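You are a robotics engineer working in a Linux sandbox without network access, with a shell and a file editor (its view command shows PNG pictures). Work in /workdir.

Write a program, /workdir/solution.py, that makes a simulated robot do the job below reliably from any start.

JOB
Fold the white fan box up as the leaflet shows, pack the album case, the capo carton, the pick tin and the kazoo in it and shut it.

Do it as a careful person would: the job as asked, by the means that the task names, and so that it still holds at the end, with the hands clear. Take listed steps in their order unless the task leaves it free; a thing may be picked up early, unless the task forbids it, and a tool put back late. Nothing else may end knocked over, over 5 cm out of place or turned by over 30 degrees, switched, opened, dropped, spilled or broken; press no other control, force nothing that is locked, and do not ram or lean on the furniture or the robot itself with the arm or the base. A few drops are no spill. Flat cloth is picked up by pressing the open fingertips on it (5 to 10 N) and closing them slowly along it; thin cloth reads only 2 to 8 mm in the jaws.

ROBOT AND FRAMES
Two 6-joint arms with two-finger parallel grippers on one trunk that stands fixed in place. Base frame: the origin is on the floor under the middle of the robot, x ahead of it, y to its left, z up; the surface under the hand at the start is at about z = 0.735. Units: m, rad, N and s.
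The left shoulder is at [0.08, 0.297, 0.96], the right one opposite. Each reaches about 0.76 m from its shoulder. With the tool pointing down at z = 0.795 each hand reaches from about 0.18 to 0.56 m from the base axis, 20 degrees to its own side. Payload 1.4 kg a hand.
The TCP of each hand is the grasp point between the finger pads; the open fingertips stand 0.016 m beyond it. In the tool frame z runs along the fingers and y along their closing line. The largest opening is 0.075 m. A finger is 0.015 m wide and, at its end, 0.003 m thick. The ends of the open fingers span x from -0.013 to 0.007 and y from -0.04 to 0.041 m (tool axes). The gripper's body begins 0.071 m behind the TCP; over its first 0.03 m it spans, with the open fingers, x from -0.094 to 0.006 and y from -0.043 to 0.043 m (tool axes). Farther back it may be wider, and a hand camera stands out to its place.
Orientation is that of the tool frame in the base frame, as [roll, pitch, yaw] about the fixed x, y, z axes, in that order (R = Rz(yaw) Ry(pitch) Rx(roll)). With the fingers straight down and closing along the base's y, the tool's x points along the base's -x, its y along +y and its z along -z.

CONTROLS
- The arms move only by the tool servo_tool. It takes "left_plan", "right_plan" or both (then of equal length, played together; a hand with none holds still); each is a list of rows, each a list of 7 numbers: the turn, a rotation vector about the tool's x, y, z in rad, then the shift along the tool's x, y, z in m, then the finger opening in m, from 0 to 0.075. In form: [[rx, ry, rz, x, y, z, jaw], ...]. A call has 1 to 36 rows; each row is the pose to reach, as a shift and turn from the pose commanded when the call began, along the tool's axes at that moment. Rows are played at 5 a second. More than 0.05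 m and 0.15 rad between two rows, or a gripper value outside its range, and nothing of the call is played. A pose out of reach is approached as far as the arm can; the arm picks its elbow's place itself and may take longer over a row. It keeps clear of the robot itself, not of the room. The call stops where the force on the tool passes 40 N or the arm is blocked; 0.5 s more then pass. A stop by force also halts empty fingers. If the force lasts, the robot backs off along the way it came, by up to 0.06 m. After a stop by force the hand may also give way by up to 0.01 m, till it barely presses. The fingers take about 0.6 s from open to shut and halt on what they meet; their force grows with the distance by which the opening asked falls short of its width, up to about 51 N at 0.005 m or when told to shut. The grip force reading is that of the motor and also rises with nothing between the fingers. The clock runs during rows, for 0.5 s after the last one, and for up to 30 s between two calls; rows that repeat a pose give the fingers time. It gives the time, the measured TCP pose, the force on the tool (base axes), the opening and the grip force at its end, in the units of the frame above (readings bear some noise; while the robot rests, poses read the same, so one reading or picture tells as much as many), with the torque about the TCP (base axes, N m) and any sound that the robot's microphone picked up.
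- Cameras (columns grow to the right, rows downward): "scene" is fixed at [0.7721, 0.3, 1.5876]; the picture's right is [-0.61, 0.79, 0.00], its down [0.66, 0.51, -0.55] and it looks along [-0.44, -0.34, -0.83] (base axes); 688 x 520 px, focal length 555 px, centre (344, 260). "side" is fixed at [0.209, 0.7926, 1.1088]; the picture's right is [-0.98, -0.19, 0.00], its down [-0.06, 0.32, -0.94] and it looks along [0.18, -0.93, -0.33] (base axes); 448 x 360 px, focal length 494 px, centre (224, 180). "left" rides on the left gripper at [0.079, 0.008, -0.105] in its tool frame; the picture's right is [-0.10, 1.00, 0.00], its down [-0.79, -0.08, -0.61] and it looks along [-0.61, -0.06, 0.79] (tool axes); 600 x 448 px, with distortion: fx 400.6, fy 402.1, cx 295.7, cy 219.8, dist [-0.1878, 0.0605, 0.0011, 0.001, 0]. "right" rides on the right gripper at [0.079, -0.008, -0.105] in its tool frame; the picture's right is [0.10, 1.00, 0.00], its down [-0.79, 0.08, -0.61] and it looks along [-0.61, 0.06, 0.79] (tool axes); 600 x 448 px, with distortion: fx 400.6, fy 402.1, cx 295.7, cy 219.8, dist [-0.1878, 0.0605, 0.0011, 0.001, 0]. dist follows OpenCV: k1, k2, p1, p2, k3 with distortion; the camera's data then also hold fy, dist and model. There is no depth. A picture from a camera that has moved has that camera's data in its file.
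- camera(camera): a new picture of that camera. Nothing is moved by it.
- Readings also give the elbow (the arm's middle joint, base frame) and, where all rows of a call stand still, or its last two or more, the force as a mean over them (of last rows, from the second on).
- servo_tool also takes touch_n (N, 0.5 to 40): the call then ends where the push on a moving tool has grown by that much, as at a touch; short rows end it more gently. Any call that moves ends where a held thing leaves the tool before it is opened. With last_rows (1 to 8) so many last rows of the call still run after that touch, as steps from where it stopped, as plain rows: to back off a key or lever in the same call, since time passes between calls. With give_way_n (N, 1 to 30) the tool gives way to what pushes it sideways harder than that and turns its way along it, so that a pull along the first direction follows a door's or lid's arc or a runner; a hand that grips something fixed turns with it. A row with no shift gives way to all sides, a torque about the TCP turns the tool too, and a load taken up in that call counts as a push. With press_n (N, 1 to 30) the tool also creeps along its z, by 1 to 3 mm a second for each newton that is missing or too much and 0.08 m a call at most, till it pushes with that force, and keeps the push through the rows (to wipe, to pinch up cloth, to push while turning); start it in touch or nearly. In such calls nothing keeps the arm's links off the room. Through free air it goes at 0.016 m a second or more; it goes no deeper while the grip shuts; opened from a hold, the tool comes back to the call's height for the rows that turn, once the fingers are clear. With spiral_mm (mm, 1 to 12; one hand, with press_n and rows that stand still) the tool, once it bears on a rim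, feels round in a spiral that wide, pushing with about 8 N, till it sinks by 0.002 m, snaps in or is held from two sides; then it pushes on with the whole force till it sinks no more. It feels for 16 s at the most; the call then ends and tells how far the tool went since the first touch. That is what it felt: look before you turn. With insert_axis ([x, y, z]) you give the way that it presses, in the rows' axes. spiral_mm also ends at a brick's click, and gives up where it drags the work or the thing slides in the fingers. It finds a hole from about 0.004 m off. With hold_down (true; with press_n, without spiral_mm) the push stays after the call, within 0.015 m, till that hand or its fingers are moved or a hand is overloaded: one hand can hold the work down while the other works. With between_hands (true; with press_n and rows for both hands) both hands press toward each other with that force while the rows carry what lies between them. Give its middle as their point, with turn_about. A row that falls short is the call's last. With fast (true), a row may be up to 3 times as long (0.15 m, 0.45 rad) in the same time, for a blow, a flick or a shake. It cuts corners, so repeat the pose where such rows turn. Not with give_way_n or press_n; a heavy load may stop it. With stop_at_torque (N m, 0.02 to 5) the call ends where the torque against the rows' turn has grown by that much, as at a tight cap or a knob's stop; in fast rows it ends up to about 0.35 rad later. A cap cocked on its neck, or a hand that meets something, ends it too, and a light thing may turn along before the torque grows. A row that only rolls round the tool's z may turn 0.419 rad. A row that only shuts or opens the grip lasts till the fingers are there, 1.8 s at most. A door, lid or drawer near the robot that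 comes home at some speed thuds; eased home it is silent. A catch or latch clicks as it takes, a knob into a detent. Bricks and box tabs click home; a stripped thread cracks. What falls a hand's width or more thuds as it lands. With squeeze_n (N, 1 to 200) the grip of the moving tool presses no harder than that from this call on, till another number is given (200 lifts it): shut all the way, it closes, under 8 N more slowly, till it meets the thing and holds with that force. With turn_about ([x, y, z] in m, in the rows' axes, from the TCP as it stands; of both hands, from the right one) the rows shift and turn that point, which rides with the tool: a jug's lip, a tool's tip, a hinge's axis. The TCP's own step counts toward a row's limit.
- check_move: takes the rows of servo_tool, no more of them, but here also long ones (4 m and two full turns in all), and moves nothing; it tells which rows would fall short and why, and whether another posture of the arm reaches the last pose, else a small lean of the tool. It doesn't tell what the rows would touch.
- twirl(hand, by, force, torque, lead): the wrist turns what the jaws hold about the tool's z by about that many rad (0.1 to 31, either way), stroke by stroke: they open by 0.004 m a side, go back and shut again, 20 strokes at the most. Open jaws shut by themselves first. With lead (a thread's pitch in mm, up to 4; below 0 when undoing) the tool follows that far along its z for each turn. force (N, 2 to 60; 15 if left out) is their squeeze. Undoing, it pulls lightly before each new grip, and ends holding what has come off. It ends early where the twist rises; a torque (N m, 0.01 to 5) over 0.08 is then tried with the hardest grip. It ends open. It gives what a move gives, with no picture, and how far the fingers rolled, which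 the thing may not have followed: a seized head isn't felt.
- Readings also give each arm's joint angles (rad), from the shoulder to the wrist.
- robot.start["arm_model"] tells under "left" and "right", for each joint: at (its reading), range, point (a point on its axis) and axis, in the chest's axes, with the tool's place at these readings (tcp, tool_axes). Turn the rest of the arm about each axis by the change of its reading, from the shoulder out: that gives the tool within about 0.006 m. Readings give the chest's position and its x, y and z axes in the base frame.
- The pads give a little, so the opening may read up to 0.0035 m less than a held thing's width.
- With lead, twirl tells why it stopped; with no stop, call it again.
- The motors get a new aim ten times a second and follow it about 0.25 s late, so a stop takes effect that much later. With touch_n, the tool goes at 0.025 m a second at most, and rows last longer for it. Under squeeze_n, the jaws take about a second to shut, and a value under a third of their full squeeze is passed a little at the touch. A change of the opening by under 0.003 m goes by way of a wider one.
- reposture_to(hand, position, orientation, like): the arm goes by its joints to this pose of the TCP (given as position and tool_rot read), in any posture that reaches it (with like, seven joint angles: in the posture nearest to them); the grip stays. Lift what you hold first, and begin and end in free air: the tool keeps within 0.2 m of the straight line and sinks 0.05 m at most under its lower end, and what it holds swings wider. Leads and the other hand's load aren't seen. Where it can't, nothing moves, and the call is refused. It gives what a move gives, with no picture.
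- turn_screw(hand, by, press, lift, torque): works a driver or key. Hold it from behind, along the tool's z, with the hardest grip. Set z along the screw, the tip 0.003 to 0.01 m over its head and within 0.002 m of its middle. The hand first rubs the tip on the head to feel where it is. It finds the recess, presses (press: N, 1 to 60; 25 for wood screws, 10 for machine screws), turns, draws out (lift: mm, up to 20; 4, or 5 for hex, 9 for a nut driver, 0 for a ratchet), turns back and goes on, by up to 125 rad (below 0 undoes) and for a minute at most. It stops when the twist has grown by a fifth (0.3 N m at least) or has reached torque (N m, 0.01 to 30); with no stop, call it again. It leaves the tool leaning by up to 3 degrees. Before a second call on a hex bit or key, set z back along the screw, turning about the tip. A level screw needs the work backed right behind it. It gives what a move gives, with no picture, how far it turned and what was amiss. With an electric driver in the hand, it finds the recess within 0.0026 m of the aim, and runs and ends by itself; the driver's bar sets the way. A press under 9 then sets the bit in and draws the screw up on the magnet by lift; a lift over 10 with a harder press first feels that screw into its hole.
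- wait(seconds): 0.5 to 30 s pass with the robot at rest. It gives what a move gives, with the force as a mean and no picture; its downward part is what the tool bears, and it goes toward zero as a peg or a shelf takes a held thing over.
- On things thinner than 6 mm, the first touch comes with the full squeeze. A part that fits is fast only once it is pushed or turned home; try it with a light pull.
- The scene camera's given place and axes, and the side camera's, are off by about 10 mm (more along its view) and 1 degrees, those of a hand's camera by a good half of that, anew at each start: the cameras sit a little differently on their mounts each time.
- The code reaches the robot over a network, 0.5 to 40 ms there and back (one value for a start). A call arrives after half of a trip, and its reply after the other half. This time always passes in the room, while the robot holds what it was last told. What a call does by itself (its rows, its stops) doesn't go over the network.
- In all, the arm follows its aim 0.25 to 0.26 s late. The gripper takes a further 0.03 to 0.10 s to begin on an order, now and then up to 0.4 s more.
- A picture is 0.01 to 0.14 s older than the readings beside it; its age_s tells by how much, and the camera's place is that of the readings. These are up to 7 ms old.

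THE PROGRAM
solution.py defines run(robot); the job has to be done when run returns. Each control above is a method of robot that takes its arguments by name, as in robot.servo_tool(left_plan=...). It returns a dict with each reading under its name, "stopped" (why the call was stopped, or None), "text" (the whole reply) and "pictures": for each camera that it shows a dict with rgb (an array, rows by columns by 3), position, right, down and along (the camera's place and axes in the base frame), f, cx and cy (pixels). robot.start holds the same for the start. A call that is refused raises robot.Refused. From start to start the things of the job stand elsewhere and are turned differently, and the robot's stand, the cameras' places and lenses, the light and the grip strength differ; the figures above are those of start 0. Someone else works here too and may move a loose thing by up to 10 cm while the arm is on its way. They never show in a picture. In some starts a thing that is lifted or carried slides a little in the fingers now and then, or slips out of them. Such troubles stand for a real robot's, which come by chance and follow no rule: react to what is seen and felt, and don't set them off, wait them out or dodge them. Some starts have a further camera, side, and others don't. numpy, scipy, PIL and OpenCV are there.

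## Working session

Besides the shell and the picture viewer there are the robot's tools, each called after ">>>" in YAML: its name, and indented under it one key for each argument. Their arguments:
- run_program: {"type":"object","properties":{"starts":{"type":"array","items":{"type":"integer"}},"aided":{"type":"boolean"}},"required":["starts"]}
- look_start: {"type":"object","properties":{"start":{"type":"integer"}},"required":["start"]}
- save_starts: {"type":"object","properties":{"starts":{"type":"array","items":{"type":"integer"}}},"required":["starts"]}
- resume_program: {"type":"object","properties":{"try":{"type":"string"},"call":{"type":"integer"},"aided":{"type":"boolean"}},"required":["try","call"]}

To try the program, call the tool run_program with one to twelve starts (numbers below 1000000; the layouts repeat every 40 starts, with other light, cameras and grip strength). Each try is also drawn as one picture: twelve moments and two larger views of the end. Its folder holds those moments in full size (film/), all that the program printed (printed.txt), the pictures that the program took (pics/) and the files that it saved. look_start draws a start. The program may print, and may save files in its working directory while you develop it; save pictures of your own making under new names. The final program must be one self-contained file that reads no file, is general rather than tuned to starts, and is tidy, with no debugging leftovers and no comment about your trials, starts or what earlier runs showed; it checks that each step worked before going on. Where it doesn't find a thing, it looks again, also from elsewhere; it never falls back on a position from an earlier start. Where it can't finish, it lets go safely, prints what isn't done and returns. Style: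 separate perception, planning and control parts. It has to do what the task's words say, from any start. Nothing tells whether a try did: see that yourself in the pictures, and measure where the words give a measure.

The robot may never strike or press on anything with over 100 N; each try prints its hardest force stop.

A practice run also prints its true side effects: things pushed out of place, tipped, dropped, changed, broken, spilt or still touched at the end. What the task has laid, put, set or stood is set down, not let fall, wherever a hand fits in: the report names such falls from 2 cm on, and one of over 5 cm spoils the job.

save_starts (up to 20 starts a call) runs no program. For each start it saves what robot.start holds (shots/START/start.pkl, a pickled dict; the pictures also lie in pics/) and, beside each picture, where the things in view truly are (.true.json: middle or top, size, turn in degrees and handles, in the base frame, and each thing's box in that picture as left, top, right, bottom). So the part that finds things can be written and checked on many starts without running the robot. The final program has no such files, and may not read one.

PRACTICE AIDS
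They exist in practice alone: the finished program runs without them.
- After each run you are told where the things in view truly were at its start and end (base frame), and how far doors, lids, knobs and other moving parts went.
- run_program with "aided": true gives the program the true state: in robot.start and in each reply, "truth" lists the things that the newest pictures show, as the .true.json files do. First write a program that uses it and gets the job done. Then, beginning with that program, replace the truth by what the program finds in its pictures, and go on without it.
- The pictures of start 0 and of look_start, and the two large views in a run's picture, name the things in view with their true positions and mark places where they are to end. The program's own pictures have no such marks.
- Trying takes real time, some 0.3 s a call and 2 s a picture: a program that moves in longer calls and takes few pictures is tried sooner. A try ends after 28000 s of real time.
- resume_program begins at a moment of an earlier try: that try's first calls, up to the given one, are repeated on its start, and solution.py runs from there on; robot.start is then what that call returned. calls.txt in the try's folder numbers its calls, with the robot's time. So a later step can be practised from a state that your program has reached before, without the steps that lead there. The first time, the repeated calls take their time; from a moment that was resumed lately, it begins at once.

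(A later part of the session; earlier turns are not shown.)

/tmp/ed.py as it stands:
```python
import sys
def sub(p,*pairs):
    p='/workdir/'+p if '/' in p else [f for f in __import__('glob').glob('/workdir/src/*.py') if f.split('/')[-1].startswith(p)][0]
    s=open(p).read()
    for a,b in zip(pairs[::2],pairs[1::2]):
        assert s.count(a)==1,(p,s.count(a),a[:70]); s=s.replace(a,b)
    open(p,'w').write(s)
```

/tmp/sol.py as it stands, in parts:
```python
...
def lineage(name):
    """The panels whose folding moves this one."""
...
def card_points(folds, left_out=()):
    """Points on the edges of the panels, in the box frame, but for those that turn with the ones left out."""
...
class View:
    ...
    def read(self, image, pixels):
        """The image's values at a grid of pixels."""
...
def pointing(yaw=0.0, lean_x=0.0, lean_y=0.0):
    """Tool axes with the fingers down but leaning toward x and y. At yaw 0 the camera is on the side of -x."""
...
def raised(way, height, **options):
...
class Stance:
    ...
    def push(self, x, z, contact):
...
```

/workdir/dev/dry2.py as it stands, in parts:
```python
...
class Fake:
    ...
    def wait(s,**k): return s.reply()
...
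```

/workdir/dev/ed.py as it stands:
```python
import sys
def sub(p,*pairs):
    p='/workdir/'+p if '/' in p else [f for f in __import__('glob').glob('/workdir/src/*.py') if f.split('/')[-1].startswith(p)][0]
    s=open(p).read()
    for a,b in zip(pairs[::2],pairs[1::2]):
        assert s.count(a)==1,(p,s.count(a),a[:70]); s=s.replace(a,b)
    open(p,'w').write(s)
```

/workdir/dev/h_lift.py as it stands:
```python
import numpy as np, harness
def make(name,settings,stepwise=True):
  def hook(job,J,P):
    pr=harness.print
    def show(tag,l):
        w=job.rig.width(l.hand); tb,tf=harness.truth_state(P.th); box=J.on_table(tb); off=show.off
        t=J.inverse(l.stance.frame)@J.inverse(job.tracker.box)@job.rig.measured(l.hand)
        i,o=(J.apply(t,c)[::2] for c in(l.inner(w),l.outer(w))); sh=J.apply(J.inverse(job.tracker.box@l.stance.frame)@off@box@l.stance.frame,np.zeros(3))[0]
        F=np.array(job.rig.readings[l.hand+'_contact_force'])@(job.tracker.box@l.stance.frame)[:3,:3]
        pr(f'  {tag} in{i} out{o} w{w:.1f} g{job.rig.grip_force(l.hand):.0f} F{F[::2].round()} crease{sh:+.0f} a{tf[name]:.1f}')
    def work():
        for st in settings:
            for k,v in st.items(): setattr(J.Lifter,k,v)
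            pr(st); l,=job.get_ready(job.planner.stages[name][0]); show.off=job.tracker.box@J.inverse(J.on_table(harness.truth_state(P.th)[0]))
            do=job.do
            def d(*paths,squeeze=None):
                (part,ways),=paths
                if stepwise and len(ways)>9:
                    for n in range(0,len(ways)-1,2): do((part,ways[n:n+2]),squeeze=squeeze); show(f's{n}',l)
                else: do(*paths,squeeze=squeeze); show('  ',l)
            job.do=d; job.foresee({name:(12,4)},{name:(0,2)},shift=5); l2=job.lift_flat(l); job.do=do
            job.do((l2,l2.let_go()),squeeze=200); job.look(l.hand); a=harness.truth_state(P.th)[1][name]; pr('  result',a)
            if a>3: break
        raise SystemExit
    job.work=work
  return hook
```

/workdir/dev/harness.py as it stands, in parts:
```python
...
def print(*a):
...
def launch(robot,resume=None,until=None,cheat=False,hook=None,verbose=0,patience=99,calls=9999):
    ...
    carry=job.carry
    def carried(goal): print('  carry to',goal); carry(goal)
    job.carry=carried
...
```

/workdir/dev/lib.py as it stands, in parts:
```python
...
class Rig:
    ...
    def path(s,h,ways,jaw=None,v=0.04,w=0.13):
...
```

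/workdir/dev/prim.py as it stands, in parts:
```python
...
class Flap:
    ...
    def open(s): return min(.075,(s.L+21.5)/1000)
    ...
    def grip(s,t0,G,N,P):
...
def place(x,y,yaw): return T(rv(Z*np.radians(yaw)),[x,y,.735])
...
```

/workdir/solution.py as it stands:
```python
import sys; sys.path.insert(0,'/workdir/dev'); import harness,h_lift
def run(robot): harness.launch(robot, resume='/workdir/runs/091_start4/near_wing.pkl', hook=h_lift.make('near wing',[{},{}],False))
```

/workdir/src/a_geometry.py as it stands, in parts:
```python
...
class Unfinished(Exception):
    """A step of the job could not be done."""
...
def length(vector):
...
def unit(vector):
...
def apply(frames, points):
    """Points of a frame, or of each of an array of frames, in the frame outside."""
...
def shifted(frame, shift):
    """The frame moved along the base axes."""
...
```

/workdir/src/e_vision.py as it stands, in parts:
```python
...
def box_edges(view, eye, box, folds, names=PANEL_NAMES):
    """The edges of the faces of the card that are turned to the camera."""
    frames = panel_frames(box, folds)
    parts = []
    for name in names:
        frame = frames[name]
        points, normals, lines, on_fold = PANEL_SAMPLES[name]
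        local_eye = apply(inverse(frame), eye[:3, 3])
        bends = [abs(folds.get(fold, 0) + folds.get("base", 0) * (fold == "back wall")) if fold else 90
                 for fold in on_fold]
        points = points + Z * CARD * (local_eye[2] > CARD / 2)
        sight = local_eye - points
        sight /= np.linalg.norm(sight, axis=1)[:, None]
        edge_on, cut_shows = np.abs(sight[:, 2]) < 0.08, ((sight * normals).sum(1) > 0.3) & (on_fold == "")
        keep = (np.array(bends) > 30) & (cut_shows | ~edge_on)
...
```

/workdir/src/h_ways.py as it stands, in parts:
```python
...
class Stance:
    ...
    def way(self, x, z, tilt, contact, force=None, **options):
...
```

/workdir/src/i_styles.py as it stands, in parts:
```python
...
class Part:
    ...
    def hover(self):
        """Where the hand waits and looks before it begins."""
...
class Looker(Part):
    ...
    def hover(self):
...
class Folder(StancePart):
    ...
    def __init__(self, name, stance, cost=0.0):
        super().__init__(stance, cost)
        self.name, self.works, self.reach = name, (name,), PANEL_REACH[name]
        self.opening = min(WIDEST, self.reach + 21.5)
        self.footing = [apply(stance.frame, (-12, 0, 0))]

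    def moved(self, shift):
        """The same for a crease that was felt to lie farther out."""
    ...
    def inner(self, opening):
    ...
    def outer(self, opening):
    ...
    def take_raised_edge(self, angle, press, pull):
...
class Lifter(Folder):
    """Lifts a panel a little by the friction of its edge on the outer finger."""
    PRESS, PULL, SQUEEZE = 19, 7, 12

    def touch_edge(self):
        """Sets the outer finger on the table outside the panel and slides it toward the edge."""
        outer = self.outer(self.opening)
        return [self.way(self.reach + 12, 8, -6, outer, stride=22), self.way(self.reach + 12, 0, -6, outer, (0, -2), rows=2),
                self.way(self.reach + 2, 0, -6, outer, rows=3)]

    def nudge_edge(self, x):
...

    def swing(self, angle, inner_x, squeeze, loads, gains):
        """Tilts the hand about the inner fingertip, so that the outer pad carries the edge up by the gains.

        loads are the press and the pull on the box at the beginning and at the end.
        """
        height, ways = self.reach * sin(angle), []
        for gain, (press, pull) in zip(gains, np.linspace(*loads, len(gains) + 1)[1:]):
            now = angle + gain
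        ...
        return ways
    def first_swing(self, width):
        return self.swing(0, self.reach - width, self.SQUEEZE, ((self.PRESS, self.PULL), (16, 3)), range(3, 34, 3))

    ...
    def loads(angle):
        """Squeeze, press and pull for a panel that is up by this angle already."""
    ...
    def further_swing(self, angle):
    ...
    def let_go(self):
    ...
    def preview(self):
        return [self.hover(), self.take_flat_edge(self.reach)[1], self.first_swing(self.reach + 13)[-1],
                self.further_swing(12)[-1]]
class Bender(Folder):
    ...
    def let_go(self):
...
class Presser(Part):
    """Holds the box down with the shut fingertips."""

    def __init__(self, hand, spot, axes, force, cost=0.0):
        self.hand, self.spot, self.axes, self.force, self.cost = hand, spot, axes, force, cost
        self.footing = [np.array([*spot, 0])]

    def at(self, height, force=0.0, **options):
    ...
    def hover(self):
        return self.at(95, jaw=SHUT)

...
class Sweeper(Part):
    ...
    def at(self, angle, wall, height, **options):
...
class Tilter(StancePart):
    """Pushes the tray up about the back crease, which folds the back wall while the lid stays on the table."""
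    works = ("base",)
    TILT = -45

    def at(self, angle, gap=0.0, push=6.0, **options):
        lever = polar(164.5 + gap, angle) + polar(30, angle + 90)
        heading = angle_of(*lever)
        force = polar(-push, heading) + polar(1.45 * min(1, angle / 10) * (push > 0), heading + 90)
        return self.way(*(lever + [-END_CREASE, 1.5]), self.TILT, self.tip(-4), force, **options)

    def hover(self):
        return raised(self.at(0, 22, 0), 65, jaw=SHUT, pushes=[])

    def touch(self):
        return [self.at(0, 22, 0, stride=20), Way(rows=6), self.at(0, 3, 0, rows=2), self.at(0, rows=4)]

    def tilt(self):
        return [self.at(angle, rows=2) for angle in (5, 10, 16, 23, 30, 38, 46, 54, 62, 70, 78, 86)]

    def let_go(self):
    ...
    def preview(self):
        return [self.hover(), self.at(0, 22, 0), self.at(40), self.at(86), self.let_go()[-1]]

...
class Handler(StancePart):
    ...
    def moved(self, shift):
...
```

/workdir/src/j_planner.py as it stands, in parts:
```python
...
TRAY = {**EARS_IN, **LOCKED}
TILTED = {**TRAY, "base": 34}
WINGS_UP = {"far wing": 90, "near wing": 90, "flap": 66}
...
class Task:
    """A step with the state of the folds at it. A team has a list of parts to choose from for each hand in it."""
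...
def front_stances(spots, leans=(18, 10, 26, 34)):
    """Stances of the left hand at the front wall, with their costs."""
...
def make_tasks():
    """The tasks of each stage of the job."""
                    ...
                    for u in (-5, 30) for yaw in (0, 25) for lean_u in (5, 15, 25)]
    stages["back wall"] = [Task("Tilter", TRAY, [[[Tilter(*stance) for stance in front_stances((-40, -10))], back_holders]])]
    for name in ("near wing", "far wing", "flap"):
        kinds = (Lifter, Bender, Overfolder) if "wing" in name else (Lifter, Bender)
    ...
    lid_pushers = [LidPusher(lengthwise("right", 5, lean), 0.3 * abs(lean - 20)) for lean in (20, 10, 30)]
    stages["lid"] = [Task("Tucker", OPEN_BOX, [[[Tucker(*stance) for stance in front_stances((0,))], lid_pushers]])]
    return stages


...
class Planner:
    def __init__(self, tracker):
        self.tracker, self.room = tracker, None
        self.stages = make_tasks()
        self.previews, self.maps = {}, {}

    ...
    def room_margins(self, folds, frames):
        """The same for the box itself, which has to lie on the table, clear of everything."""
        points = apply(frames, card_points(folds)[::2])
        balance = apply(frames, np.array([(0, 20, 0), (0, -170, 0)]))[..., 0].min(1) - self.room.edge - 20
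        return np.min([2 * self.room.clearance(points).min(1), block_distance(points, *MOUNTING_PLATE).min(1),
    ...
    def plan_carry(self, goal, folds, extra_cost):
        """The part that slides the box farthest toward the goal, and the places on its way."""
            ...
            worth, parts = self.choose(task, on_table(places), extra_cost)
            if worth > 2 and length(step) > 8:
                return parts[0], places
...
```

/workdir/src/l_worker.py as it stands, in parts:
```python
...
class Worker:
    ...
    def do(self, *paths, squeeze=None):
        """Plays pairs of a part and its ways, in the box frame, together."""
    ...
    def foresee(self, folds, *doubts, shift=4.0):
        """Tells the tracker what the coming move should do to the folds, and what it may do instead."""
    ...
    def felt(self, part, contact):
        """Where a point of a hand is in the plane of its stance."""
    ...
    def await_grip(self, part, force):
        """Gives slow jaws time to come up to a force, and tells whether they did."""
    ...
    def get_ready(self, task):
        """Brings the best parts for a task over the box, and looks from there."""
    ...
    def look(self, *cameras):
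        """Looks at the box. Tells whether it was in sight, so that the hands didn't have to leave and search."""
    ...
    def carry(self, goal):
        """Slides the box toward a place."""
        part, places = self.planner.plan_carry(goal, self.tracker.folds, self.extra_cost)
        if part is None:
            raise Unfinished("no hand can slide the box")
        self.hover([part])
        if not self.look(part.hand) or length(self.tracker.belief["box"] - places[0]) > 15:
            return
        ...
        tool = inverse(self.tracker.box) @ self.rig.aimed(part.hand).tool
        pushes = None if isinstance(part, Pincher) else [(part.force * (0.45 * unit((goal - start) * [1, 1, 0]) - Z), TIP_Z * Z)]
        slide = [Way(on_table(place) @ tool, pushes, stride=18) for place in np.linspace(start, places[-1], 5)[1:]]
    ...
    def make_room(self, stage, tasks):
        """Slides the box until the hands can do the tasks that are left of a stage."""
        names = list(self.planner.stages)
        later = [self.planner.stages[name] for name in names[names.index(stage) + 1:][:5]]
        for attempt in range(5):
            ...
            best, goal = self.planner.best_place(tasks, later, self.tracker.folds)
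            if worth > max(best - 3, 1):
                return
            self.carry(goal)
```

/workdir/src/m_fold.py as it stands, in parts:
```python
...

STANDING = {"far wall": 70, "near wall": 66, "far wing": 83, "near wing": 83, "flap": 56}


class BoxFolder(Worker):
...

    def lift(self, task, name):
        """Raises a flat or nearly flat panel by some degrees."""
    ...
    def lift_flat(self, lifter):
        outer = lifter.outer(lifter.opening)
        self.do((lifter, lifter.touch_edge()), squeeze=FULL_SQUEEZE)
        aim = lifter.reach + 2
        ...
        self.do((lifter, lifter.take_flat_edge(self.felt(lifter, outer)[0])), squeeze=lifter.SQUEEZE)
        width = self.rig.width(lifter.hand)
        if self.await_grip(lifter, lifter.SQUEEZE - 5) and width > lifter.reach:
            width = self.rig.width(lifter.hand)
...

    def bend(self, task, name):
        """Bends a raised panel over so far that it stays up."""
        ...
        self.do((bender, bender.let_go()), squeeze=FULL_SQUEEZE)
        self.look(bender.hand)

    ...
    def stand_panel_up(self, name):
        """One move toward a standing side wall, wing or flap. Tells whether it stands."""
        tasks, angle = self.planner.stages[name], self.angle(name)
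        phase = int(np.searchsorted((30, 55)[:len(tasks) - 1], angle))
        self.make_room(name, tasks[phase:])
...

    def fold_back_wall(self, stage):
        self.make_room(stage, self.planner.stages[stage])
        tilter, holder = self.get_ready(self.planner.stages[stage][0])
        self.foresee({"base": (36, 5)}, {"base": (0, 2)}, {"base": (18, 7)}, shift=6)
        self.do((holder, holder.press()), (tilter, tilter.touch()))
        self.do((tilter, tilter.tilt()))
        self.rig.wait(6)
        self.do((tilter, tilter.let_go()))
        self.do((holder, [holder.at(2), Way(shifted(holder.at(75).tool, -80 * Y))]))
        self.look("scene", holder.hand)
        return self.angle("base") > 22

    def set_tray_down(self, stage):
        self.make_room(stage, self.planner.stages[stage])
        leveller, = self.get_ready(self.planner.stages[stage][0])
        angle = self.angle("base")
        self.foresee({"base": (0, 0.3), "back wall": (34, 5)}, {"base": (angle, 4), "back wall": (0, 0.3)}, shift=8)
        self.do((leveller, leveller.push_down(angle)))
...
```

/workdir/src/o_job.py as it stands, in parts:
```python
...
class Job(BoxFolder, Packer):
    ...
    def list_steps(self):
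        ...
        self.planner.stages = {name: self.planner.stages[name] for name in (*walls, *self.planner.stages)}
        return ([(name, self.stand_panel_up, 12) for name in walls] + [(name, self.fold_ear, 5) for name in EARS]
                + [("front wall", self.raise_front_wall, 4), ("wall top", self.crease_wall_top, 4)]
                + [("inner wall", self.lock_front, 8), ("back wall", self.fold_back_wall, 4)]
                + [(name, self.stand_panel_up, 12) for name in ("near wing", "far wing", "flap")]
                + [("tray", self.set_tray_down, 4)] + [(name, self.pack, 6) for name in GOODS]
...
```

```bash
cd /workdir; R=$(ls runs | tail -1); cat runs/$R/trace.txt | cut -c1-150
```

```text
{}
 [197] r box [ 399 -123    2] e[-2.2 -2.7 -0.2] T=37/36 FW=90/90 WT=82/78 IW=98/101 FS=89/90 ffe=90/90 fbe=80/85 NS=89/89 nfe=90/90 nbe=87/84
   Lifter-r(f-1 l0)
     in[-7.4  4.2] out[58.9  0.2] w66.4 g0 F[1. 4.] crease-0 a0.1
     in[-7.5  3.4] out[58.2  0.8] w65.8 g0 F[6. 8.] crease-0 a0.1
     in[-7.8  3.5] out[57.9  2.5] w65.8 g0 F[6. 9.] crease-0 a0.1
     in[-9.5  3. ] out[56.3  3.9] w65.8 g0 F[ 6. 10.] crease-1 a0.1
     in[-10.3   2.9] out[55.2  5.3] w65.5 g0 F[ 6. 13.] crease-2 a0.1
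     in[-11.9   2.8] out[53.5  6.2] w65.5 g0 F[ 8. 14.] crease-3 a0.2
     in[-4.7  2.6] out[46.8  1.8] w51.5 g0 F[ 7. 18.] crease-3 a0.3
     in[-4.8  2.6] out[46.7  1.8] w51.5 g0 F[ 6. 18.] crease-3 a0.3
     in[-4.8  2.6] out[46.7  1.8] w51.5 g0 F[ 6. 18.] crease-3 a0.3
     in[-4.8  2.6] out[46.7  1.8] w51.5 g0 F[ 6. 18.] crease-3 a0.3
  result 0.3
{}
     in[-6.9  4.2] out[59.6  0.2] w66.6 g0 F[2. 5.] crease+0 a0.3
     in[-7.5  3.1] out[58.6  0.5] w66.1 g0 F[5. 7.] crease+0 a0.3
     in[-8.3  3.3] out[57.8  2.3] w66.1 g0 F[5. 8.] crease-1 a0.3
     in[-9.6  3.2] out[56.4  3.7] w66.1 g0 F[ 7. 11.] crease-2 a0.3
     in[-10.3   2.9] out[55.5  5.2] w65.8 g0 F[ 7. 12.] crease-2 a0.3
     in[-11.1   2.8] out[54.5  6.7] w65.8 g0 F[ 7. 14.] crease-3 a0.3
     in[-3.9  2.4] out[47.9  1.6] w51.8 g0 F[ 9. 23.] crease-3 a0.4
     in[-3.9  2.5] out[47.9  1.7] w51.8 g0 F[ 8. 22.] crease-3 a0.4
     in[-4.   2.5] out[47.8  1.7] w51.8 g0 F[ 7. 21.] crease-3 a0.4
     in[-4.   2.5] out[47.8  1.7] w51.8 g0 F[ 7. 21.] crease-3 a0.4
  result 0.4
end @ 221
```

```bash
cd /workdir; PYTHONPATH=dev python - <<'E'
from ed import sub
sub('i_','''        return [self.way(self.reach + 12, 8, -6, outer, stride=22), self.way(self.reach + 12, 0, -6, outer, (0, -2), rows=2),
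                self.way(self.reach + 2, 0, -6, outer, rows=3)]

    def nudge_edge(self, x):
        return [self.way(x, 0, -6, self.outer(self.opening), rows=2)]
''','''        return [self.way(self.reach + 9, 8, -7, outer, stride=22), self.way(self.reach + 9, 0, -7, outer, (0, -1.5), rows=2),
                self.against_edge(0.8)]

    def against_edge(self, force):
        return self.way(self.reach, 0, -7, self.outer(self.opening), (-force, -1.5), rows=3)
''')
sub('m_','''        aim = lifter.reach + 2
        for _ in range(5):
            short = self.felt(lifter, outer)[0] - (lifter.reach - 3)
            if short > 0:
                aim -= np.clip(short + 1, 3, 8)
                self.do((lifter, lifter.nudge_edge(aim)))
''','''        force = 0.8
        for _ in range(7):
            short = self.felt(lifter, outer)[0] - (lifter.reach - 2.5)
            if short > 0:
                force += np.clip(0.15 * short, 0.5, 1.0)
                self.do((lifter, [lifter.against_edge(force)]))
''')
E
```

```text
(no output)
```

>>> resume_program:
  try: "091_start4"
  call: 194
  aided: true

```text
start 4: the program ran to its end; ended at 561 s after 21 calls; force stops 0; side effects: none; picture: runs/094_start4/film.png
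truly, at the start (base frame, m): white fan box middle [0.381, -0.185, 0.736], turned 138.0 degrees; album case middle [0.356, 0.17, 0.754], turned -91.0 degrees; white fan box inside top [0.38, -0.186, 0.738], turned 138.0 degrees; capo carton middle [0.432, 0.17, 0.755], turned -88.0 degrees; pick tin middle [0.278, 0.17, 0.753], turned -95.0 degrees; kazoo middle [0.502, 0.17, 0.756], turned -94.0 degrees; white fan box right side middle [0.293, -0.106, 0.736], turned to 0.0 degrees (shut 90.0, open 0.0); white fan box front wall middle [0.453, -0.104, 0.736], turned to -0.0 degrees (shut 90.0, open 0.0); white fan box back wall middle [0.309, -0.266, 0.736], turned to -0.0 degrees (shut 90.0, open 0.0); goods board middle [0.39, 0.17, 0.739], turned -90.0 degrees; white fan box right front ear middle [0.365, -0.026, 0.736], turned to -0.0 degrees (shut 90.0, open 0.0); white fan box wall top middle [0.473, -0.082, 0.736], turned to -0.0 degrees (shut 90.0, open 0.0); white fan box right back ear middle [0.221, -0.186, 0.736], turned to 0.0 degrees (shut 90.0, open 0.0); white fan box left side middle [0.469, -0.263, 0.736], turned to -0.0 degrees (shut 90.0, open 0.0); white fan box inner wall middle [0.493, -0.06, 0.736], turned to 0.0 degrees (shut 90.0, open 0.0); white fan box left front ear middle [0.541, -0.183, 0.736], turned to -0.0 degrees (shut 90.0, open 0.0)
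truly, at the end (base frame, m): white fan box middle [0.405, -0.127, 0.782], turned -170.0 degrees; album case middle [0.356, 0.17, 0.754], turned -91.0 degrees; white fan box inside top [0.405, -0.129, 0.782], turned -170.0 degrees; capo carton middle [0.432, 0.17, 0.755], turned -88.0 degrees; pick tin middle [0.278, 0.17, 0.753], turned -95.0 degrees; kazoo middle [0.502, 0.17, 0.756], turned -94.0 degrees; white fan box right lid wing middle [0.333, -0.343, 0.739], turned to 7.4 degrees (shut 90.0, open 0.0); white fan box lid middle [0.438, -0.322, 0.737], turned to -0.2 degrees (shut 90.0, open 0.0); white fan box right back ear middle [0.357, -0.219, 0.759], turned to 84.1 degrees (shut 90.0, open 0.0); white fan box lid flap middle [0.455, -0.419, 0.737], turned to 0.3 degrees (shut 90.0, open 0.0); white fan box back wall middle [0.421, -0.22, 0.737], turned to 33.7 degrees (shut 90.0, open 0.0); white fan box right side middle [0.316, -0.157, 0.804], turned to 88.7 degrees (shut 90.0, open 0.0); white fan box left back ear middle [0.48, -0.197, 0.759], turned to 85.0 degrees (shut 90.0, open 0.0); white fan box left lid wing middle [0.545, -0.307, 0.737], turned to 0.9 degrees (shut 90.0, open 0.0); white fan box wall top middle [0.398, -0.092, 0.87], turned to 78.4 degrees (shut 90.0, open 0.0); white fan box inner wall middle [0.397, -0.081, 0.847], turned to 100.7 degrees (shut 90.0, open 0.0)
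truly, parts that move: white fan box right side turns from 90 (shut) to 0 (open) degrees: 0 at the start, 0 to 88.7 on the way, 88.7 at the end; white fan box front wall turns from 90 (shut) to 0 (open) degrees: -0 at the start, -0 to 89.6 on the way, 89.6 at the end; white fan box back wall turns from 90 (shut) to 0 (open) degrees: -0 at the start, -0 to 36.5 on the way, 33.7 at the end; white fan box right front ear turns from 90 (shut) to 0 (open) degrees: -0 at the start, -0 to -0 on the way, -0 at the end; white fan box wall top turns from 90 (shut) to 0 (open) degrees: -0 at the start, -0 to 78.4 on the way, 78.4 at the end; white fan box right back ear turns from 90 (shut) to 0 (open) degrees: 0 at the start, 0 to 84.3 on the way, 84.1 at the end; white fan box left side turns from 90 (shut) to 0 (open) degrees: -0 at the start, -0 to 89.6 on the way, 89.5 at the end; white fan box inner wall turns from 90 (shut) to 0 (open) degrees: 0 at the start, 0 to 100.7 on the way, 100.7 at the end
```

```bash
cd /workdir; R=$(ls runs | tail -1); cat runs/$R/trace.txt | cut -c1-150
```

```text
{}
 [197] r box [ 399 -123    2] e[-2.2 -2.7 -0.2] T=37/36 FW=90/90 WT=82/78 IW=98/101 FS=89/90 ffe=90/90 fbe=80/85 NS=89/89 nfe=90/90 nbe=87/84
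   Lifter-r(f-1 l0)
     in[-10.4   5.7] out[55.8  0.3] w66.4 g1 F[3. 4.] crease-0 a0.1
     in[-10.1   5.5] out[56.1  0.3] w66.4 g1 F[3. 6.] crease-0 a0.1
     in[-13.5   6.1] out[52.6  0.1] w66.4 g1 F[4. 5.] crease-0 a0.1
     in[-47.5  16.8] out[17.5  3.2] w66.4 g0 F[1. 1.] crease-25 a0.0
     in[-40.8   2.8] out[12.4  2.3] w53.2 g5 F[ 4. 18.] crease-29 a-0.1
     in[-40.7   2.7] out[12.5  2.2] w53.2 g5 F[ 5. 20.] crease-29 a-0.1
     in[-40.7   2.7] out[12.5  2.2] w53.2 g5 F[ 4. 20.] crease-29 a-0.1
     in[-40.8   2.7] out[12.4  2.2] w53.2 g5 F[ 4. 19.] crease-29 a-0.1
  result 0.1
{}
     in[-9.1  5.5] out[57.1  0.3] w66.4 g0 F[3. 2.] crease-0 a0.1
     in[-28.5  11.7] out[36.9  2.3] w66.1 g0 F[-0.  0.] crease-8 a0.1
     in[-25.1   2.1] out[33.7  1. ] w58.8 g8 F[ 7. 20.] crease-8 a2.5
     in[-25.4   1.8] out[-7.2  8.9] w19.6 g0 F[ 0. 13.] crease-8 a7.4
 [215] r box [ 401 -118    9] e[-1.4 -5.  -0.8] nw=9/7
  result 7.4
end @ 215
```

```bash
cd /workdir; cp src/i_styles.py /tmp/i_old.py; cp src/m_fold.py /tmp/m_old.py; PYTHONPATH=dev python - <<'E'
from ed import sub
s=open('/workdir/src/i_styles.py').read(); a=s.index('    def touch_edge(self):'); b=s.index('    def swing(self')
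s=s[:a]+'''    def land(self, x):
        """Sets the outer finger on the table, outside the panel."""
        outer = self.outer(self.opening)
        return [self.way(x, 9, -6, outer, (0, 0), stride=22), self.way(x, 0, -6, outer, (0, -2), rows=3)]

    def standing(self, x, width, tilt, share, pull, **options):
        """With the outer finger at x and the inner one, on the card, bearing a share of the weight."""
        pushes = [self.push(-pull, -self.PRESS * (1 - share), self.outer(width)), self.push(0, -self.PRESS * share, self.inner(width))]
        return self.way(x, 0, tilt, self.outer(width), pushes=pushes, **options)

    def close_gap(self, x):
        """Closes the jaws while both fingers bear weight, so that the outer one meets the edge at the table's level."""
        return [self.standing(x, self.opening, -3, 0.35, 2)] + [
            self.standing(x - step, self.opening - 3.5 * step, -3, 0.4, 3, jaw=self.opening - 3.5 * step, rows=2) for step in (1, 2, 3)]

    def take_flat_edge(self, x, width):
        """Shifts the weight to the inner finger while the jaws squeeze."""
        return [self.standing(x, width, tilt, share, pull, jaw=20, rows=2)
                for tilt, share, pull in np.linspace((-2.5, 0.6, 4), (-0.5, 1, self.PULL), 3)]

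'''+s[b:]
open('/workdir/src/i_styles.py','w').write(s)
sub('i_','self.take_flat_edge(self.reach)[1]','self.close_gap(self.reach)[0]')
s=open('/workdir/src/m_fold.py').read(); a=s.index('        outer = lifter.outer(lifter.opening)\n'); b=s.index('        width = self.rig.width(lifter.hand)\n        if self.await')
s=s[:a]+'''        wanted = aim = lifter.reach + lifter.GAP
        for _ in range(3):
            self.do((lifter, lifter.land(aim)), squeeze=FULL_SQUEEZE)
            x = self.felt(lifter, lifter.outer(lifter.opening))[0]
            if abs(x - wanted) < 2:
                break
            aim += 0.8 * (wanted - x)
        self.do((lifter, lifter.close_gap(x)), squeeze=lifter.SQUEEZE)
        width = self.rig.width(lifter.hand)
        self.do((lifter, lifter.take_flat_edge(self.felt(lifter, lifter.outer(width))[0], width)))
'''+s[b:]
open('/workdir/src/m_fold.py','w').write(s)
sub('i_','PRESS, PULL, SQUEEZE = 19, 7, 12','PRESS, PULL, SQUEEZE, GAP = 19, 7, 14, 3.5')
E
python - <<'E'
s=open('/workdir/dev/h_lift.py').read()
s=s.replace("def make(name,settings,stepwise=True):","def make(names,settings,stepwise=True):").replace("def show(tag,l):","def show(tag,l):\n        name=l.name")
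s=s.replace("        for st in settings:\n","      for name in names:\n        for st in settings:\n").replace("        raise SystemExit","      raise SystemExit")
open('/workdir/dev/h_lift.py','w').write(s)
E
sed -i "s/make('near wing'/make(['near wing','far wing','flap']/" solution.py
```

```text
(no output)
```

>>> resume_program:
  try: "091_start4"
  call: 194
  aided: true

```text
start 4: the program ran to its end; ended at 583 s after 27 calls; force stops 0; side effects: none; picture: runs/095_start4/film.png
truly, at the start (base frame, m): white fan box middle [0.381, -0.185, 0.736], turned 138.0 degrees; album case middle [0.356, 0.17, 0.754], turned -91.0 degrees; white fan box inside top [0.38, -0.186, 0.738], turned 138.0 degrees; capo carton middle [0.432, 0.17, 0.755], turned -88.0 degrees; pick tin middle [0.278, 0.17, 0.753], turned -95.0 degrees; kazoo middle [0.502, 0.17, 0.756], turned -94.0 degrees; white fan box right side middle [0.293, -0.106, 0.736], turned to 0.0 degrees (shut 90.0, open 0.0); white fan box front wall middle [0.453, -0.104, 0.736], turned to -0.0 degrees (shut 90.0, open 0.0); white fan box back wall middle [0.309, -0.266, 0.736], turned to -0.0 degrees (shut 90.0, open 0.0); goods board middle [0.39, 0.17, 0.739], turned -90.0 degrees; white fan box right front ear middle [0.365, -0.026, 0.736], turned to -0.0 degrees (shut 90.0, open 0.0); white fan box wall top middle [0.473, -0.082, 0.736], turned to -0.0 degrees (shut 90.0, open 0.0); white fan box right back ear middle [0.221, -0.186, 0.736], turned to 0.0 degrees (shut 90.0, open 0.0); white fan box left side middle [0.469, -0.263, 0.736], turned to -0.0 degrees (shut 90.0, open 0.0); white fan box inner wall middle [0.493, -0.06, 0.736], turned to 0.0 degrees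 (shut 90.0, open 0.0); white fan box left front ear middle [0.541, -0.183, 0.736], turned to -0.0 degrees (shut 90.0, open 0.0)
truly, at the end (base frame, m): white fan box middle [0.4, -0.126, 0.78], turned -179.0 degrees; album case middle [0.356, 0.17, 0.754], turned -91.0 degrees; white fan box inside top [0.401, -0.128, 0.781], turned -179.0 degrees; capo carton middle [0.432, 0.17, 0.755], turned -88.0 degrees; pick tin middle [0.278, 0.17, 0.753], turned -95.0 degrees; kazoo middle [0.502, 0.17, 0.756], turned -94.0 degrees; white fan box lid flap middle [0.405, -0.423, 0.739], turned to 7.1 degrees (shut 90.0, open 0.0); white fan box lid middle [0.404, -0.325, 0.737], turned to -1.1 degrees (shut 90.0, open 0.0); white fan box right lid wing middle [0.297, -0.33, 0.74], turned to 8.2 degrees (shut 90.0, open 0.0); white fan box left lid wing middle [0.511, -0.326, 0.74], turned to 9.5 degrees (shut 90.0, open 0.0); white fan box back wall middle [0.402, -0.222, 0.737], turned to 33.2 degrees (shut 90.0, open 0.0); white fan box right back ear middle [0.339, -0.21, 0.76], turned to 83.8 degrees (shut 90.0, open 0.0); white fan box left back ear middle [0.464, -0.208, 0.759], turned to 84.8 degrees (shut 90.0, open 0.0); white fan box right side middle [0.309, -0.142, 0.803], turned to 88.7 degrees (shut 90.0, open 0.0); white fan box left side middle [0.492, -0.139, 0.803], turned to 89.5 degrees (shut 90.0, open 0.0); white fan box wall top middle [0.4, -0.088, 0.868], turned to 78.4 degrees (shut 90.0, open 0.0)
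truly, parts that move: white fan box right side turns from 90 (shut) to 0 (open) degrees: 0 at the start, 0 to 88.7 on the way, 88.7 at the end; white fan box front wall turns from 90 (shut) to 0 (open) degrees: -0 at the start, -0 to 89.6 on the way, 89.6 at the end; white fan box back wall turns from 90 (shut) to 0 (open) degrees: -0 at the start, -0 to 36.5 on the way, 33.2 at the end; white fan box right front ear turns from 90 (shut) to 0 (open) degrees: -0 at the start, -0 to -0 on the way, -0 at the end; white fan box wall top turns from 90 (shut) to 0 (open) degrees: -0 at the start, -0 to 78.4 on the way, 78.4 at the end; white fan box right back ear turns from 90 (shut) to 0 (open) degrees: 0 at the start, 0 to 84.3 on the way, 83.8 at the end; white fan box left side turns from 90 (shut) to 0 (open) degrees: -0 at the start, -0 to 89.6 on the way, 89.5 at the end; white fan box inner wall turns from 90 (shut) to 0 (open) degrees: 0 at the start, 0 to 100.7 on the way, 100.7 at the end
```

```bash
cd /workdir; R=$(ls runs | tail -1); cat runs/$R/trace.txt | cut -c1-100
```

```text
{}
 [197] r box [ 399 -123    2] e[-2.2 -2.7 -0.2] T=37/36 FW=90/90 WT=82/78 IW=98/101 FS=89/90 ffe=90/
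   Lifter-r(f-1 l0)
     in[-13.5   6.4] out[52.6  0.3] w66.4 g0 F[1. 8.] crease+0 a0.1
     in[-17.8   6.9] out[48.   0.3] w66.1 g0 F[-0.  6.] crease+0 a0.1
     in[-13.4   3.7] out[43.3  0.2] w56.8 g1 F[ 1. 18.] crease+2 a-0.0
     in[-11.3   2.5] out[43.6  2.4] w54.9 g13 F[ 8. 22.] crease+2 a4.1
     in[-7.   2.1] out[10.9 10.2] w19.6 g0 F[-0. 12.] crease+2 a8.2
 [204] r box [ 399 -125    1] e[-0.7 -4.  -0.6] nw=9/8
  result 8.2
{}
   Lifter-r(f1 l0)
     in[-21.8   9.5] out[43.8  1.8] w66.1 g0 F[-2.  6.] crease-0 a-0.2
     in[-17.9   6.8] out[47.8 -0.9] w66.1 g0 F[0. 5.] crease-0 a-0.2
     in[-8.7  2. ] out[48.3 -0.6] w57.1 g2 F[ 1. 20.] crease-0 a0.4
     in[-7.7  2. ] out[46.9  1.9] w54.6 g12 F[ 8. 19.] crease-0 a3.5
     in[-5.   4.9] out[12.3 12.8] w19.0 g0 F[ 1. 16.] crease-1 a9.5
 [213] r box [ 396 -124    2] e[-2.8 -3.6 -0.5] fw=8/10
  result 9.5
{}
     in[-18.6   6.8] out[46.8 -0.4] w65.8 g0 F[-0.  4.] crease+0 a0.5
     in[-10.5   1.9] out[44.8 -0.1] w55.4 g3 F[ 0. 18.] crease-0 a0.5
     in[-8.6  2. ] out[42.6  1.3] w51.2 g11 F[ 6. 18.] crease+0 a2.2
     in[-1.8  3.4] out[16.  12.4] w19.9 g0 F[-1. 15.] crease-2 a7.1
 [221] r box [ 398 -118    1] e[-2.1 -4.2 -0.4] F=8/7
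  result 7.1
end @ 221
```

```bash
cd /workdir; sed -n '1,32p' src/j_planner.py; PYTHONPATH=dev python - <<'E'
from ed import sub
sub('i_','PRESS, PULL, SQUEEZE, GAP = 19, 7, 14, 3.5','PRESS, PULL, SQUEEZE = 19, 7, 14\n    GAP = 3.5      # between the outer finger and the edge of a flat panel, when it lands',
'''        return self.swing(0, self.reach - width, self.SQUEEZE, ((self.PRESS, self.PULL), (16, 3)), range(3, 34, 3))''',
'''        return self.swing(0, self.reach - width, self.SQUEEZE, ((self.PRESS, self.PULL), (18, 4)), range(4, 35, 3))''',
'self.opening = min(WIDEST, self.reach + 21.5)','self.opening = min(WIDEST, self.reach + 24)',
'''    def __init__(self, hand, spot, axes, force, cost=0.0):
        self.hand, self.spot, self.axes, self.force, self.cost = hand, spot, axes, force, cost
''','''    def __init__(self, hand, spot, axes, force, cost=0.0, height=95):
        self.hand, self.spot, self.axes, self.force, self.cost, self.height = hand, spot, axes, force, cost, height
''','return self.at(95, jaw=SHUT)','return self.at(self.height, jaw=SHUT)',
'''    TILT = -45

''','''    TILT = -45

    def __init__(self, stance, cost, start):
        super().__init__(stance, cost)
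        self.start = start      # the tray's angle when the lid lies on the table

''','''        return raised(self.at(0, 22, 0), 65, jaw=SHUT, pushes=[])

    def touch(self):
        return [self.at(0, 22, 0, stride=20), Way(rows=6), self.at(0, 3, 0, rows=2), self.at(0, rows=4)]

    def tilt(self):
        return [self.at(angle, rows=2) for angle in (5, 10, 16, 23, 30, 38, 46, 54, 62, 70, 78, 86)]
''','''        return raised(self.at(self.start, 22 + self.start / 2, 0), 65 - self.start, jaw=SHUT, pushes=[])

    def touch(self, angle):
        return [self.at(angle, 22, 0, stride=20), Way(rows=6), self.at(angle, 3, 0, rows=2), self.at(angle, rows=4)]

    def tilt(self, angle):
        return [self.at(step, rows=2) for step in (5, 10, 16, 23, 30, 38, 46, 54, 62, 70, 78, 86) if step > angle + 3]
''','[self.hover(), self.at(0, 22, 0), self.at(40)','[self.hover(), self.at(self.start, 22, 0), self.at(40)')
sub('j_','''    stages["back wall"] = [Task("Tilter", TRAY, [[[Tilter(*stance) for stance in front_stances((-40, -10))], back_holders]])]
''','''    lid_holders = [Presser("right", (u, v), pointing(yaw, lean_u, 25), 13, 0.1 * abs(lean_u - 15), 150)
                   for u in (-5, 25) for v in (-165, -195) for yaw in (0, 25) for lean_u in (5, 15, 25)]
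    stages["back wall"], again = ([Task(f"Tilter {start}", folds, [
        [[Tilter(*stance, start) for stance in front_stances((-40, -10))], holders]])]
        for start, folds, holders in ((0, TRAY, back_holders), (28, {**TILTED, **WINGS_UP}, lid_holders)))
''','''lid_pushers]])]
    return stages
''','''lid_pushers]])]
    return stages, again
''','''        self.stages = make_tasks()
''','''        self.stages, self.tilting_again = make_tasks()
''','''        points = apply(frames, card_points(folds)[::2])
''','''        fallen = [{**folds, "base": 0, "back wall": folds["base"]}] if folds.get("base", 0) > 5 else []
        points = apply(frames, np.vstack([card_points(state)[::2] for state in (folds, *fallen)]))
''','''            if worth > 2 and length(step) > 8:''','''            if worth > 2 and length(step) > (8 if task is pinching[0] else 14):''')
sub('l_','''        """Slides the box toward a place."""
        part, places = self.planner.plan_carry(goal, self.tracker.folds, self.extra_cost)
        if part is None:
            raise Unfinished("no hand can slide the box")
        self.hover([part])
''','''        """Slides the box toward a place. Tells whether a hand is able to."""
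        part, places = self.planner.plan_carry(goal, self.tracker.folds, self.extra_cost)
        if part:
            self.slide(part, places)
        return part is not None

    def slide(self, part, places):
        self.hover([part])
''','unit((goal - start) * [1, 1, 0])','unit((places[-1] - start) * [1, 1, 0])','''            if worth > max(best - 3, 1):
                return
            self.carry(goal)
''','''            if worth > max(best - 3, 1) or not self.carry(goal):
                return
''','''later = [self.planner.stages[name] for name in names[names.index(stage) + 1:][:5]]''','''later = [self.planner.stages[name] for name in names[names.index(stage) + 1:][:5]]''')
s=open('/workdir/src/m_fold.py').read(); a=s.index('    def lift(self, task, name):'); b=s.index('    def bend(self, task, name)')
s=s[:a]+'''    def check_panel(self, folder):
        """Looks at what a folding move has done. A tilted tray may have tipped back, and its lid up against the hand."""
        tilt = self.angle("base")
        if tilt < 5:
            self.look(folder.hand)
            return
        tipped = [{"base": (tilt - rise, 0.3 + 0.4 * (tilt - rise)), "back wall": (rise, 6)} for rise in (tilt, tilt / 2)]
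        self.doubts = (*self.doubts, *tipped)
        self.rig.wait(1.5)
        if self.look("scene", folder.hand) and self.angle("back wall") > 5:
            self.foresee(tipped[0], {"base": (tilt, 4), "back wall": (0, 0.3)})
            self.do((folder, [raised(folder.hover(), 95, stride=15), Way(rows=6)]))
            self.look("scene", folder.hand)

    def lift(self, task, name):
        """Raises a flat or nearly flat panel by some degrees."""
        lifter, = self.get_ready(task)
        angle = self.angle(name)
        self.foresee({name: (angle + 11, 4)}, {name: (angle, 2)}, {name: (angle + 24, 5)}, shift=5)
        if not (self.lift_flat(lifter) if angle < 5 else self.lift_further(lifter, angle)):
            self.foresee({name: (angle, 2)})
        self.do((lifter, lifter.let_go()), squeeze=FULL_SQUEEZE)
        self.check_panel(lifter)
        if self.angle(name) < angle + 4:
            self.failed.append(lifter)

    def land_beside_edge(self, lifter):
        """Sets the outer finger down until it stands close outside a flat panel. Returns where it stands."""
        wanted = aim = lifter.reach + lifter.GAP
        for _ in range(3):
            self.do((lifter, lifter.land(aim)), squeeze=FULL_SQUEEZE)
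            x = self.felt(lifter, lifter.outer(lifter.opening))[0]
            if abs(x - wanted) < 2:
                break
            aim += 0.8 * (wanted - x)
        return x

    def lift_flat(self, lifter):
        """Tells whether the fingers got a grip."""
        self.do((lifter, lifter.close_gap(self.land_beside_edge(lifter))), squeeze=lifter.SQUEEZE)
        width = self.rig.width(lifter.hand)
        self.do((lifter, lifter.take_flat_edge(self.felt(lifter, lifter.outer(width))[0], width)))
        if not self.await_grip(lifter, 7) or self.rig.width(lifter.hand) < lifter.reach:
            return False
        width = self.rig.width(lifter.hand)
        lifter = lifter.moved(self.felt(lifter, lifter.outer(width))[0] - lifter.reach)
        self.do((lifter, lifter.first_swing(width) + [Way(rows=12)]))
        return True

    def lift_further(self, lifter, angle):
        """Tells whether the fingers got a grip."""
        squeeze, press, pull = lifter.loads(angle)
        self.do((lifter, lifter.take_raised_edge(angle, press, pull)), squeeze=squeeze)
        if not self.await_grip(lifter, 3) and self.rig.width(lifter.hand) < 25:
            return False
        self.do((lifter, lifter.further_swing(angle) + [Way(rows=12)]))
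        return True

'''+s[b:]
open('/workdir/src/m_fold.py','w').write(s)
sub('m_','self.look(bender.hand)','self.check_panel(bender)','''squeeze=FULL_SQUEEZE)
        self.look(folder.hand)
''','''squeeze=FULL_SQUEEZE)
        self.check_panel(folder)
''','''        tasks, angle = self.planner.stages[name], self.angle(name)
''','''        if "lid" in lineage(name) and self.angle("base") < LEAST_TILT:
            self.tilt_tray(name, self.planner.tilting_again)
            return False
        tasks, angle = self.planner.stages[name], self.angle(name)
''','''"flap": 56}
''','''"flap": 56}
LEAST_TILT = 22
''','''    def fold_back_wall(self, stage):
        self.make_room(stage, self.planner.stages[stage])
        tilter, holder = self.get_ready(self.planner.stages[stage][0])
        self.foresee({"base": (36, 5)}, {"base": (0, 2)}, {"base": (18, 7)}, shift=6)
        self.do((holder, holder.press()), (tilter, tilter.touch()))
        self.do((tilter, tilter.tilt()))
        self.rig.wait(6)
        self.do((tilter, tilter.let_go()))
        self.do((holder, [holder.at(2), Way(shifted(holder.at(75).tool, -80 * Y))]))
        self.look("scene", holder.hand)
        return self.angle("base") > 22

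    def set_tray_down(self, stage):
''','''    def tilt_tray(self, stage, tasks):
        """Holds the lid down and tilts the tray so far that it stays up."""
        self.make_room(stage, tasks)
        tilter, holder = self.get_ready(tasks[0])
        angle = self.angle("base") + self.angle("back wall")
        self.do((holder, holder.press()))
        if angle > 5:
            self.foresee({"base": (angle, 4), "back wall": (0, 0.3)}, shift=10)
            if not self.look("scene", tilter.hand):
                return
            angle = self.angle("base")
        self.foresee({"base": (36, 5), "back wall": (0, 0.3)}, {"base": (angle, 2)}, {"base": (18, 7)},
                     {"base": (0, 0.3), "back wall": (25, 9)}, shift=9)
        self.do((tilter, tilter.touch(angle)))
        self.do((tilter, tilter.tilt(angle)))
        self.rig.wait(10)
        self.do((tilter, tilter.let_go()))
        self.do((holder, [holder.at(2), Way(shifted(holder.at(holder.height - 20).tool, -80 * Y))]))
        self.look("scene", holder.hand)

    def fold_back_wall(self, stage):
        is_creased = self.angle("base") + self.angle("back wall") > 14
        self.tilt_tray(stage, self.planner.tilting_again if is_creased else self.planner.stages[stage])
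        return self.angle("base") > LEAST_TILT

    def set_tray_down(self, stage):
        if self.angle("base") < 5:
            return True
''','''self.foresee({"base": (0, 0.3), "back wall": (34, 5)}, {"base": (angle, 4), "back wall": (0, 0.3)}, shift=8)''',
'''self.foresee({"base": (0, 0.3), "back wall": (angle, 5)}, {"base": (angle, 4), "back wall": (0, 0.3)}, shift=8)''')
sub('o_','self.stand_panel_up, 12) for name in walls','self.stand_panel_up, 16) for name in walls','self.stand_panel_up, 12) for name in ("near','self.stand_panel_up, 18) for name in ("near')
sub('dev/harness.py',"print('  carry to',goal); carry(goal)","print('  carry to',goal); return carry(goal)")
E
cat > solution.py <<'E'
import sys; sys.path.insert(0,'/workdir/dev'); import harness
def run(robot): harness.launch(robot, resume='/workdir/runs/091_start10/far_wing.pkl', patience=2)
E
cat dev/dry2.py | head -70
```

```text
from g_tracker import *
from i_styles import *
# ======================================================================================================================
# Planning: which hand does a step in which style, where the box must be for it, and how the hands get there
# ======================================================================================================================

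AMPLE = 25.0       # mm of margin beyond which more is of no use
PLACES = grid(np.arange(270, 571, 25), np.arange(-345, -19, 25), np.arange(-40, 31, 10))
PARKED = {hand: pose(DOWN, (270, 390 * SIDE[hand], 1000)) for hand in HANDS}

EARS = ("near back ear", "far back ear", "far front ear", "near front ear")
EARS_IN = {**WALLS_UP, **dict.fromkeys(EARS, 84)}
FRONT_UP = {**EARS_IN, "front wall": 45, "wall top": 3, "inner wall": 3}
LOCKED = {"far wall": 89, "near wall": 89, "front wall": 89.5, "wall top": 82, "inner wall": 97.5,
          "far front ear": 89.6, "near front ear": 89.6}
TRAY = {**EARS_IN, **LOCKED}
TILTED = {**TRAY, "base": 34}
WINGS_UP = {"far wing": 90, "near wing": 90, "flap": 66}
OPEN_BOX = {**TRAY, **WINGS_UP, "back wall": 34}


@dataclass
class Task:
    """A step with the state of the folds at it. A team has a list of parts to choose from for each hand in it."""
    name: str
    folds: dict
    teams: list


def folding_task(kind, name, folds):
    alongs = {"wall": (-20, 25, -50), "wing": (-220,), "flap": (-10, 30, -40)}[name.split()[-1]]
    lean_cost = {Lifter: 0.5, Bender: 0.15, Overfolder: 0.5}[kind]
"""dry run: ideal robot, expectations come true"""
import sys,pickle,time,traceback; sys.path[:0]=['/workdir/src','/workdir/dev']
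import o_job as J
from o_job import *
from harness import describe
np.set_printoptions(precision=0,suppress=True,linewidth=200)
rooms=pickle.load(open('/workdir/dev/rooms.pkl','rb'))
class Fake:
    Refused=ValueError
    def __init__(s,k):
        s.start=pickle.load(open(f'/workdir/shots/{k}/start.pkl','rb')); s.n=0; s.warn={}
    def reply(s):
        r=dict(stopped=None,text='heard: click',time=0); s.n+=1
        for h in HANDS:
            a=s.job.rig.arms[h]; M=Posture(h,a.joints).tool
            r.update({h+'_position':M[:3,3]/1000,h+'_tool_rot':Rotation.from_matrix(M[:3,:3]).as_euler('xyz'),h+'_width':s.width(h,a)/1000,h+'_grip_force':40})
        return r
    def width(s,h,a):
        f=[x.name for x in traceback.extract_stack()]
        return 67 if 'lift_flat' in f else 50 if 'overfold' in f else max(a.jaw,2.4)
    def servo_tool(s,**k):
        rig=s.job.rig; where=[x.name for x in traceback.extract_stack() if x.filename.endswith(('o_job.py','l_worker.py'))and x.name not in('do',)][-1]
        Q={}
        for h in HANDS:
            if h+'_plan' in k:
                rows=np.array(k[h+'_plan']); assert len(rows)<=36 and np.isfinite(rows).all()
                M=np.array([s.cmd[h]@pose(rotation(r[:3]),r[3:6]*1000) for r in rows]); 
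                for A,B in zip([s.cmd[h],*M],M): d,a=separation(A,B); assert d<50 and a<8.59,(d,a)
                s.cmd[h]=M[-1]; Q[h]=joints_for(h,M)
        n=len(next(iter(Q.values())))
        P={h:Posture(h,Q[h] if h in Q else np.tile(joints_for(h,s.cmd[h]),(n,1))) for h in HANDS}
        for key,v,lim in [('arms',arm_distance(P['left'],P['right']).min(),12)]+[(w+h[0],v,l) for h in Q for w,v,l in(('plate',body_distance(P[h].tool).min(),8),('reach',reach_margin(Q[h]).min(),-4))]:
            if v<lim: s.warn[where+':'+key]=min(round(v),s.warn.get(where+':'+key,99))
        return s.reply()
    def wait(s,**k): return s.reply()
    def reposture_to(s,hand,position,orientation):
        M=pose(Rotation.from_euler('xyz',orientation).as_matrix(),np.array(position)*1000); s.__dict__.setdefault('cmd',{})[hand]=M; s.job.rig.arms[hand].joints=joints_for(hand,M); return s.reply()
def dry(k,verbose):
    F=Fake(k); job=Job(F); F.job=job; room,tr=rooms[k]; out=[]; t=time.time(); pics=[0]
    def view(c): pics[0]+=1
    job.rig.view=view; job.tracker.correct=lambda v,d=():True; job.tracker.fit_fingers=lambda v:None
    def find(*sp): job.tracker.belief.reset('box',tr,1)
    job.find_box=find
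    def mr(v): job.planner.room=room
    job.map_room=mr
    carry=job.carry
    def carried(g): carry(g); out.append('>%.0f,%.0f,%.0f'%tuple(job.tracker.belief['box']))
    job.carry=carried; ins=job.insist
    def step(n,s,tr_): out.append('|'+''.join(w[0] for w in n.split())); ins(n,s,tr_)
    job.insist=step; gr=job.get_ready
    def ready(task):
        w,p=job.choose(task); d=' '.join(map(describe,p))+' %.0f'%w
        if (verbose or w<8) and d!=out[-1]: out.append(d)
        return gr(task)
    job.get_ready=ready
    if hasattr(J,'Goods'): import dry_goods; dry_goods.patch(job,J,k)
    try: job.work()
    except (Unfinished,Interrupted) as e: out.append('FAIL '+str(e))
    print(k,'e%.0f by%.0f'%(room.edge,room.board[1,3]),tr,' '.join(out),F.warn,'calls',F.n,'pics',pics[0],'t%.0f'%(time.time()-t),flush=True)
if __name__=='__main__':
    for k in sys.argv[2:]: dry(int(k),int(sys.argv[1]))
```

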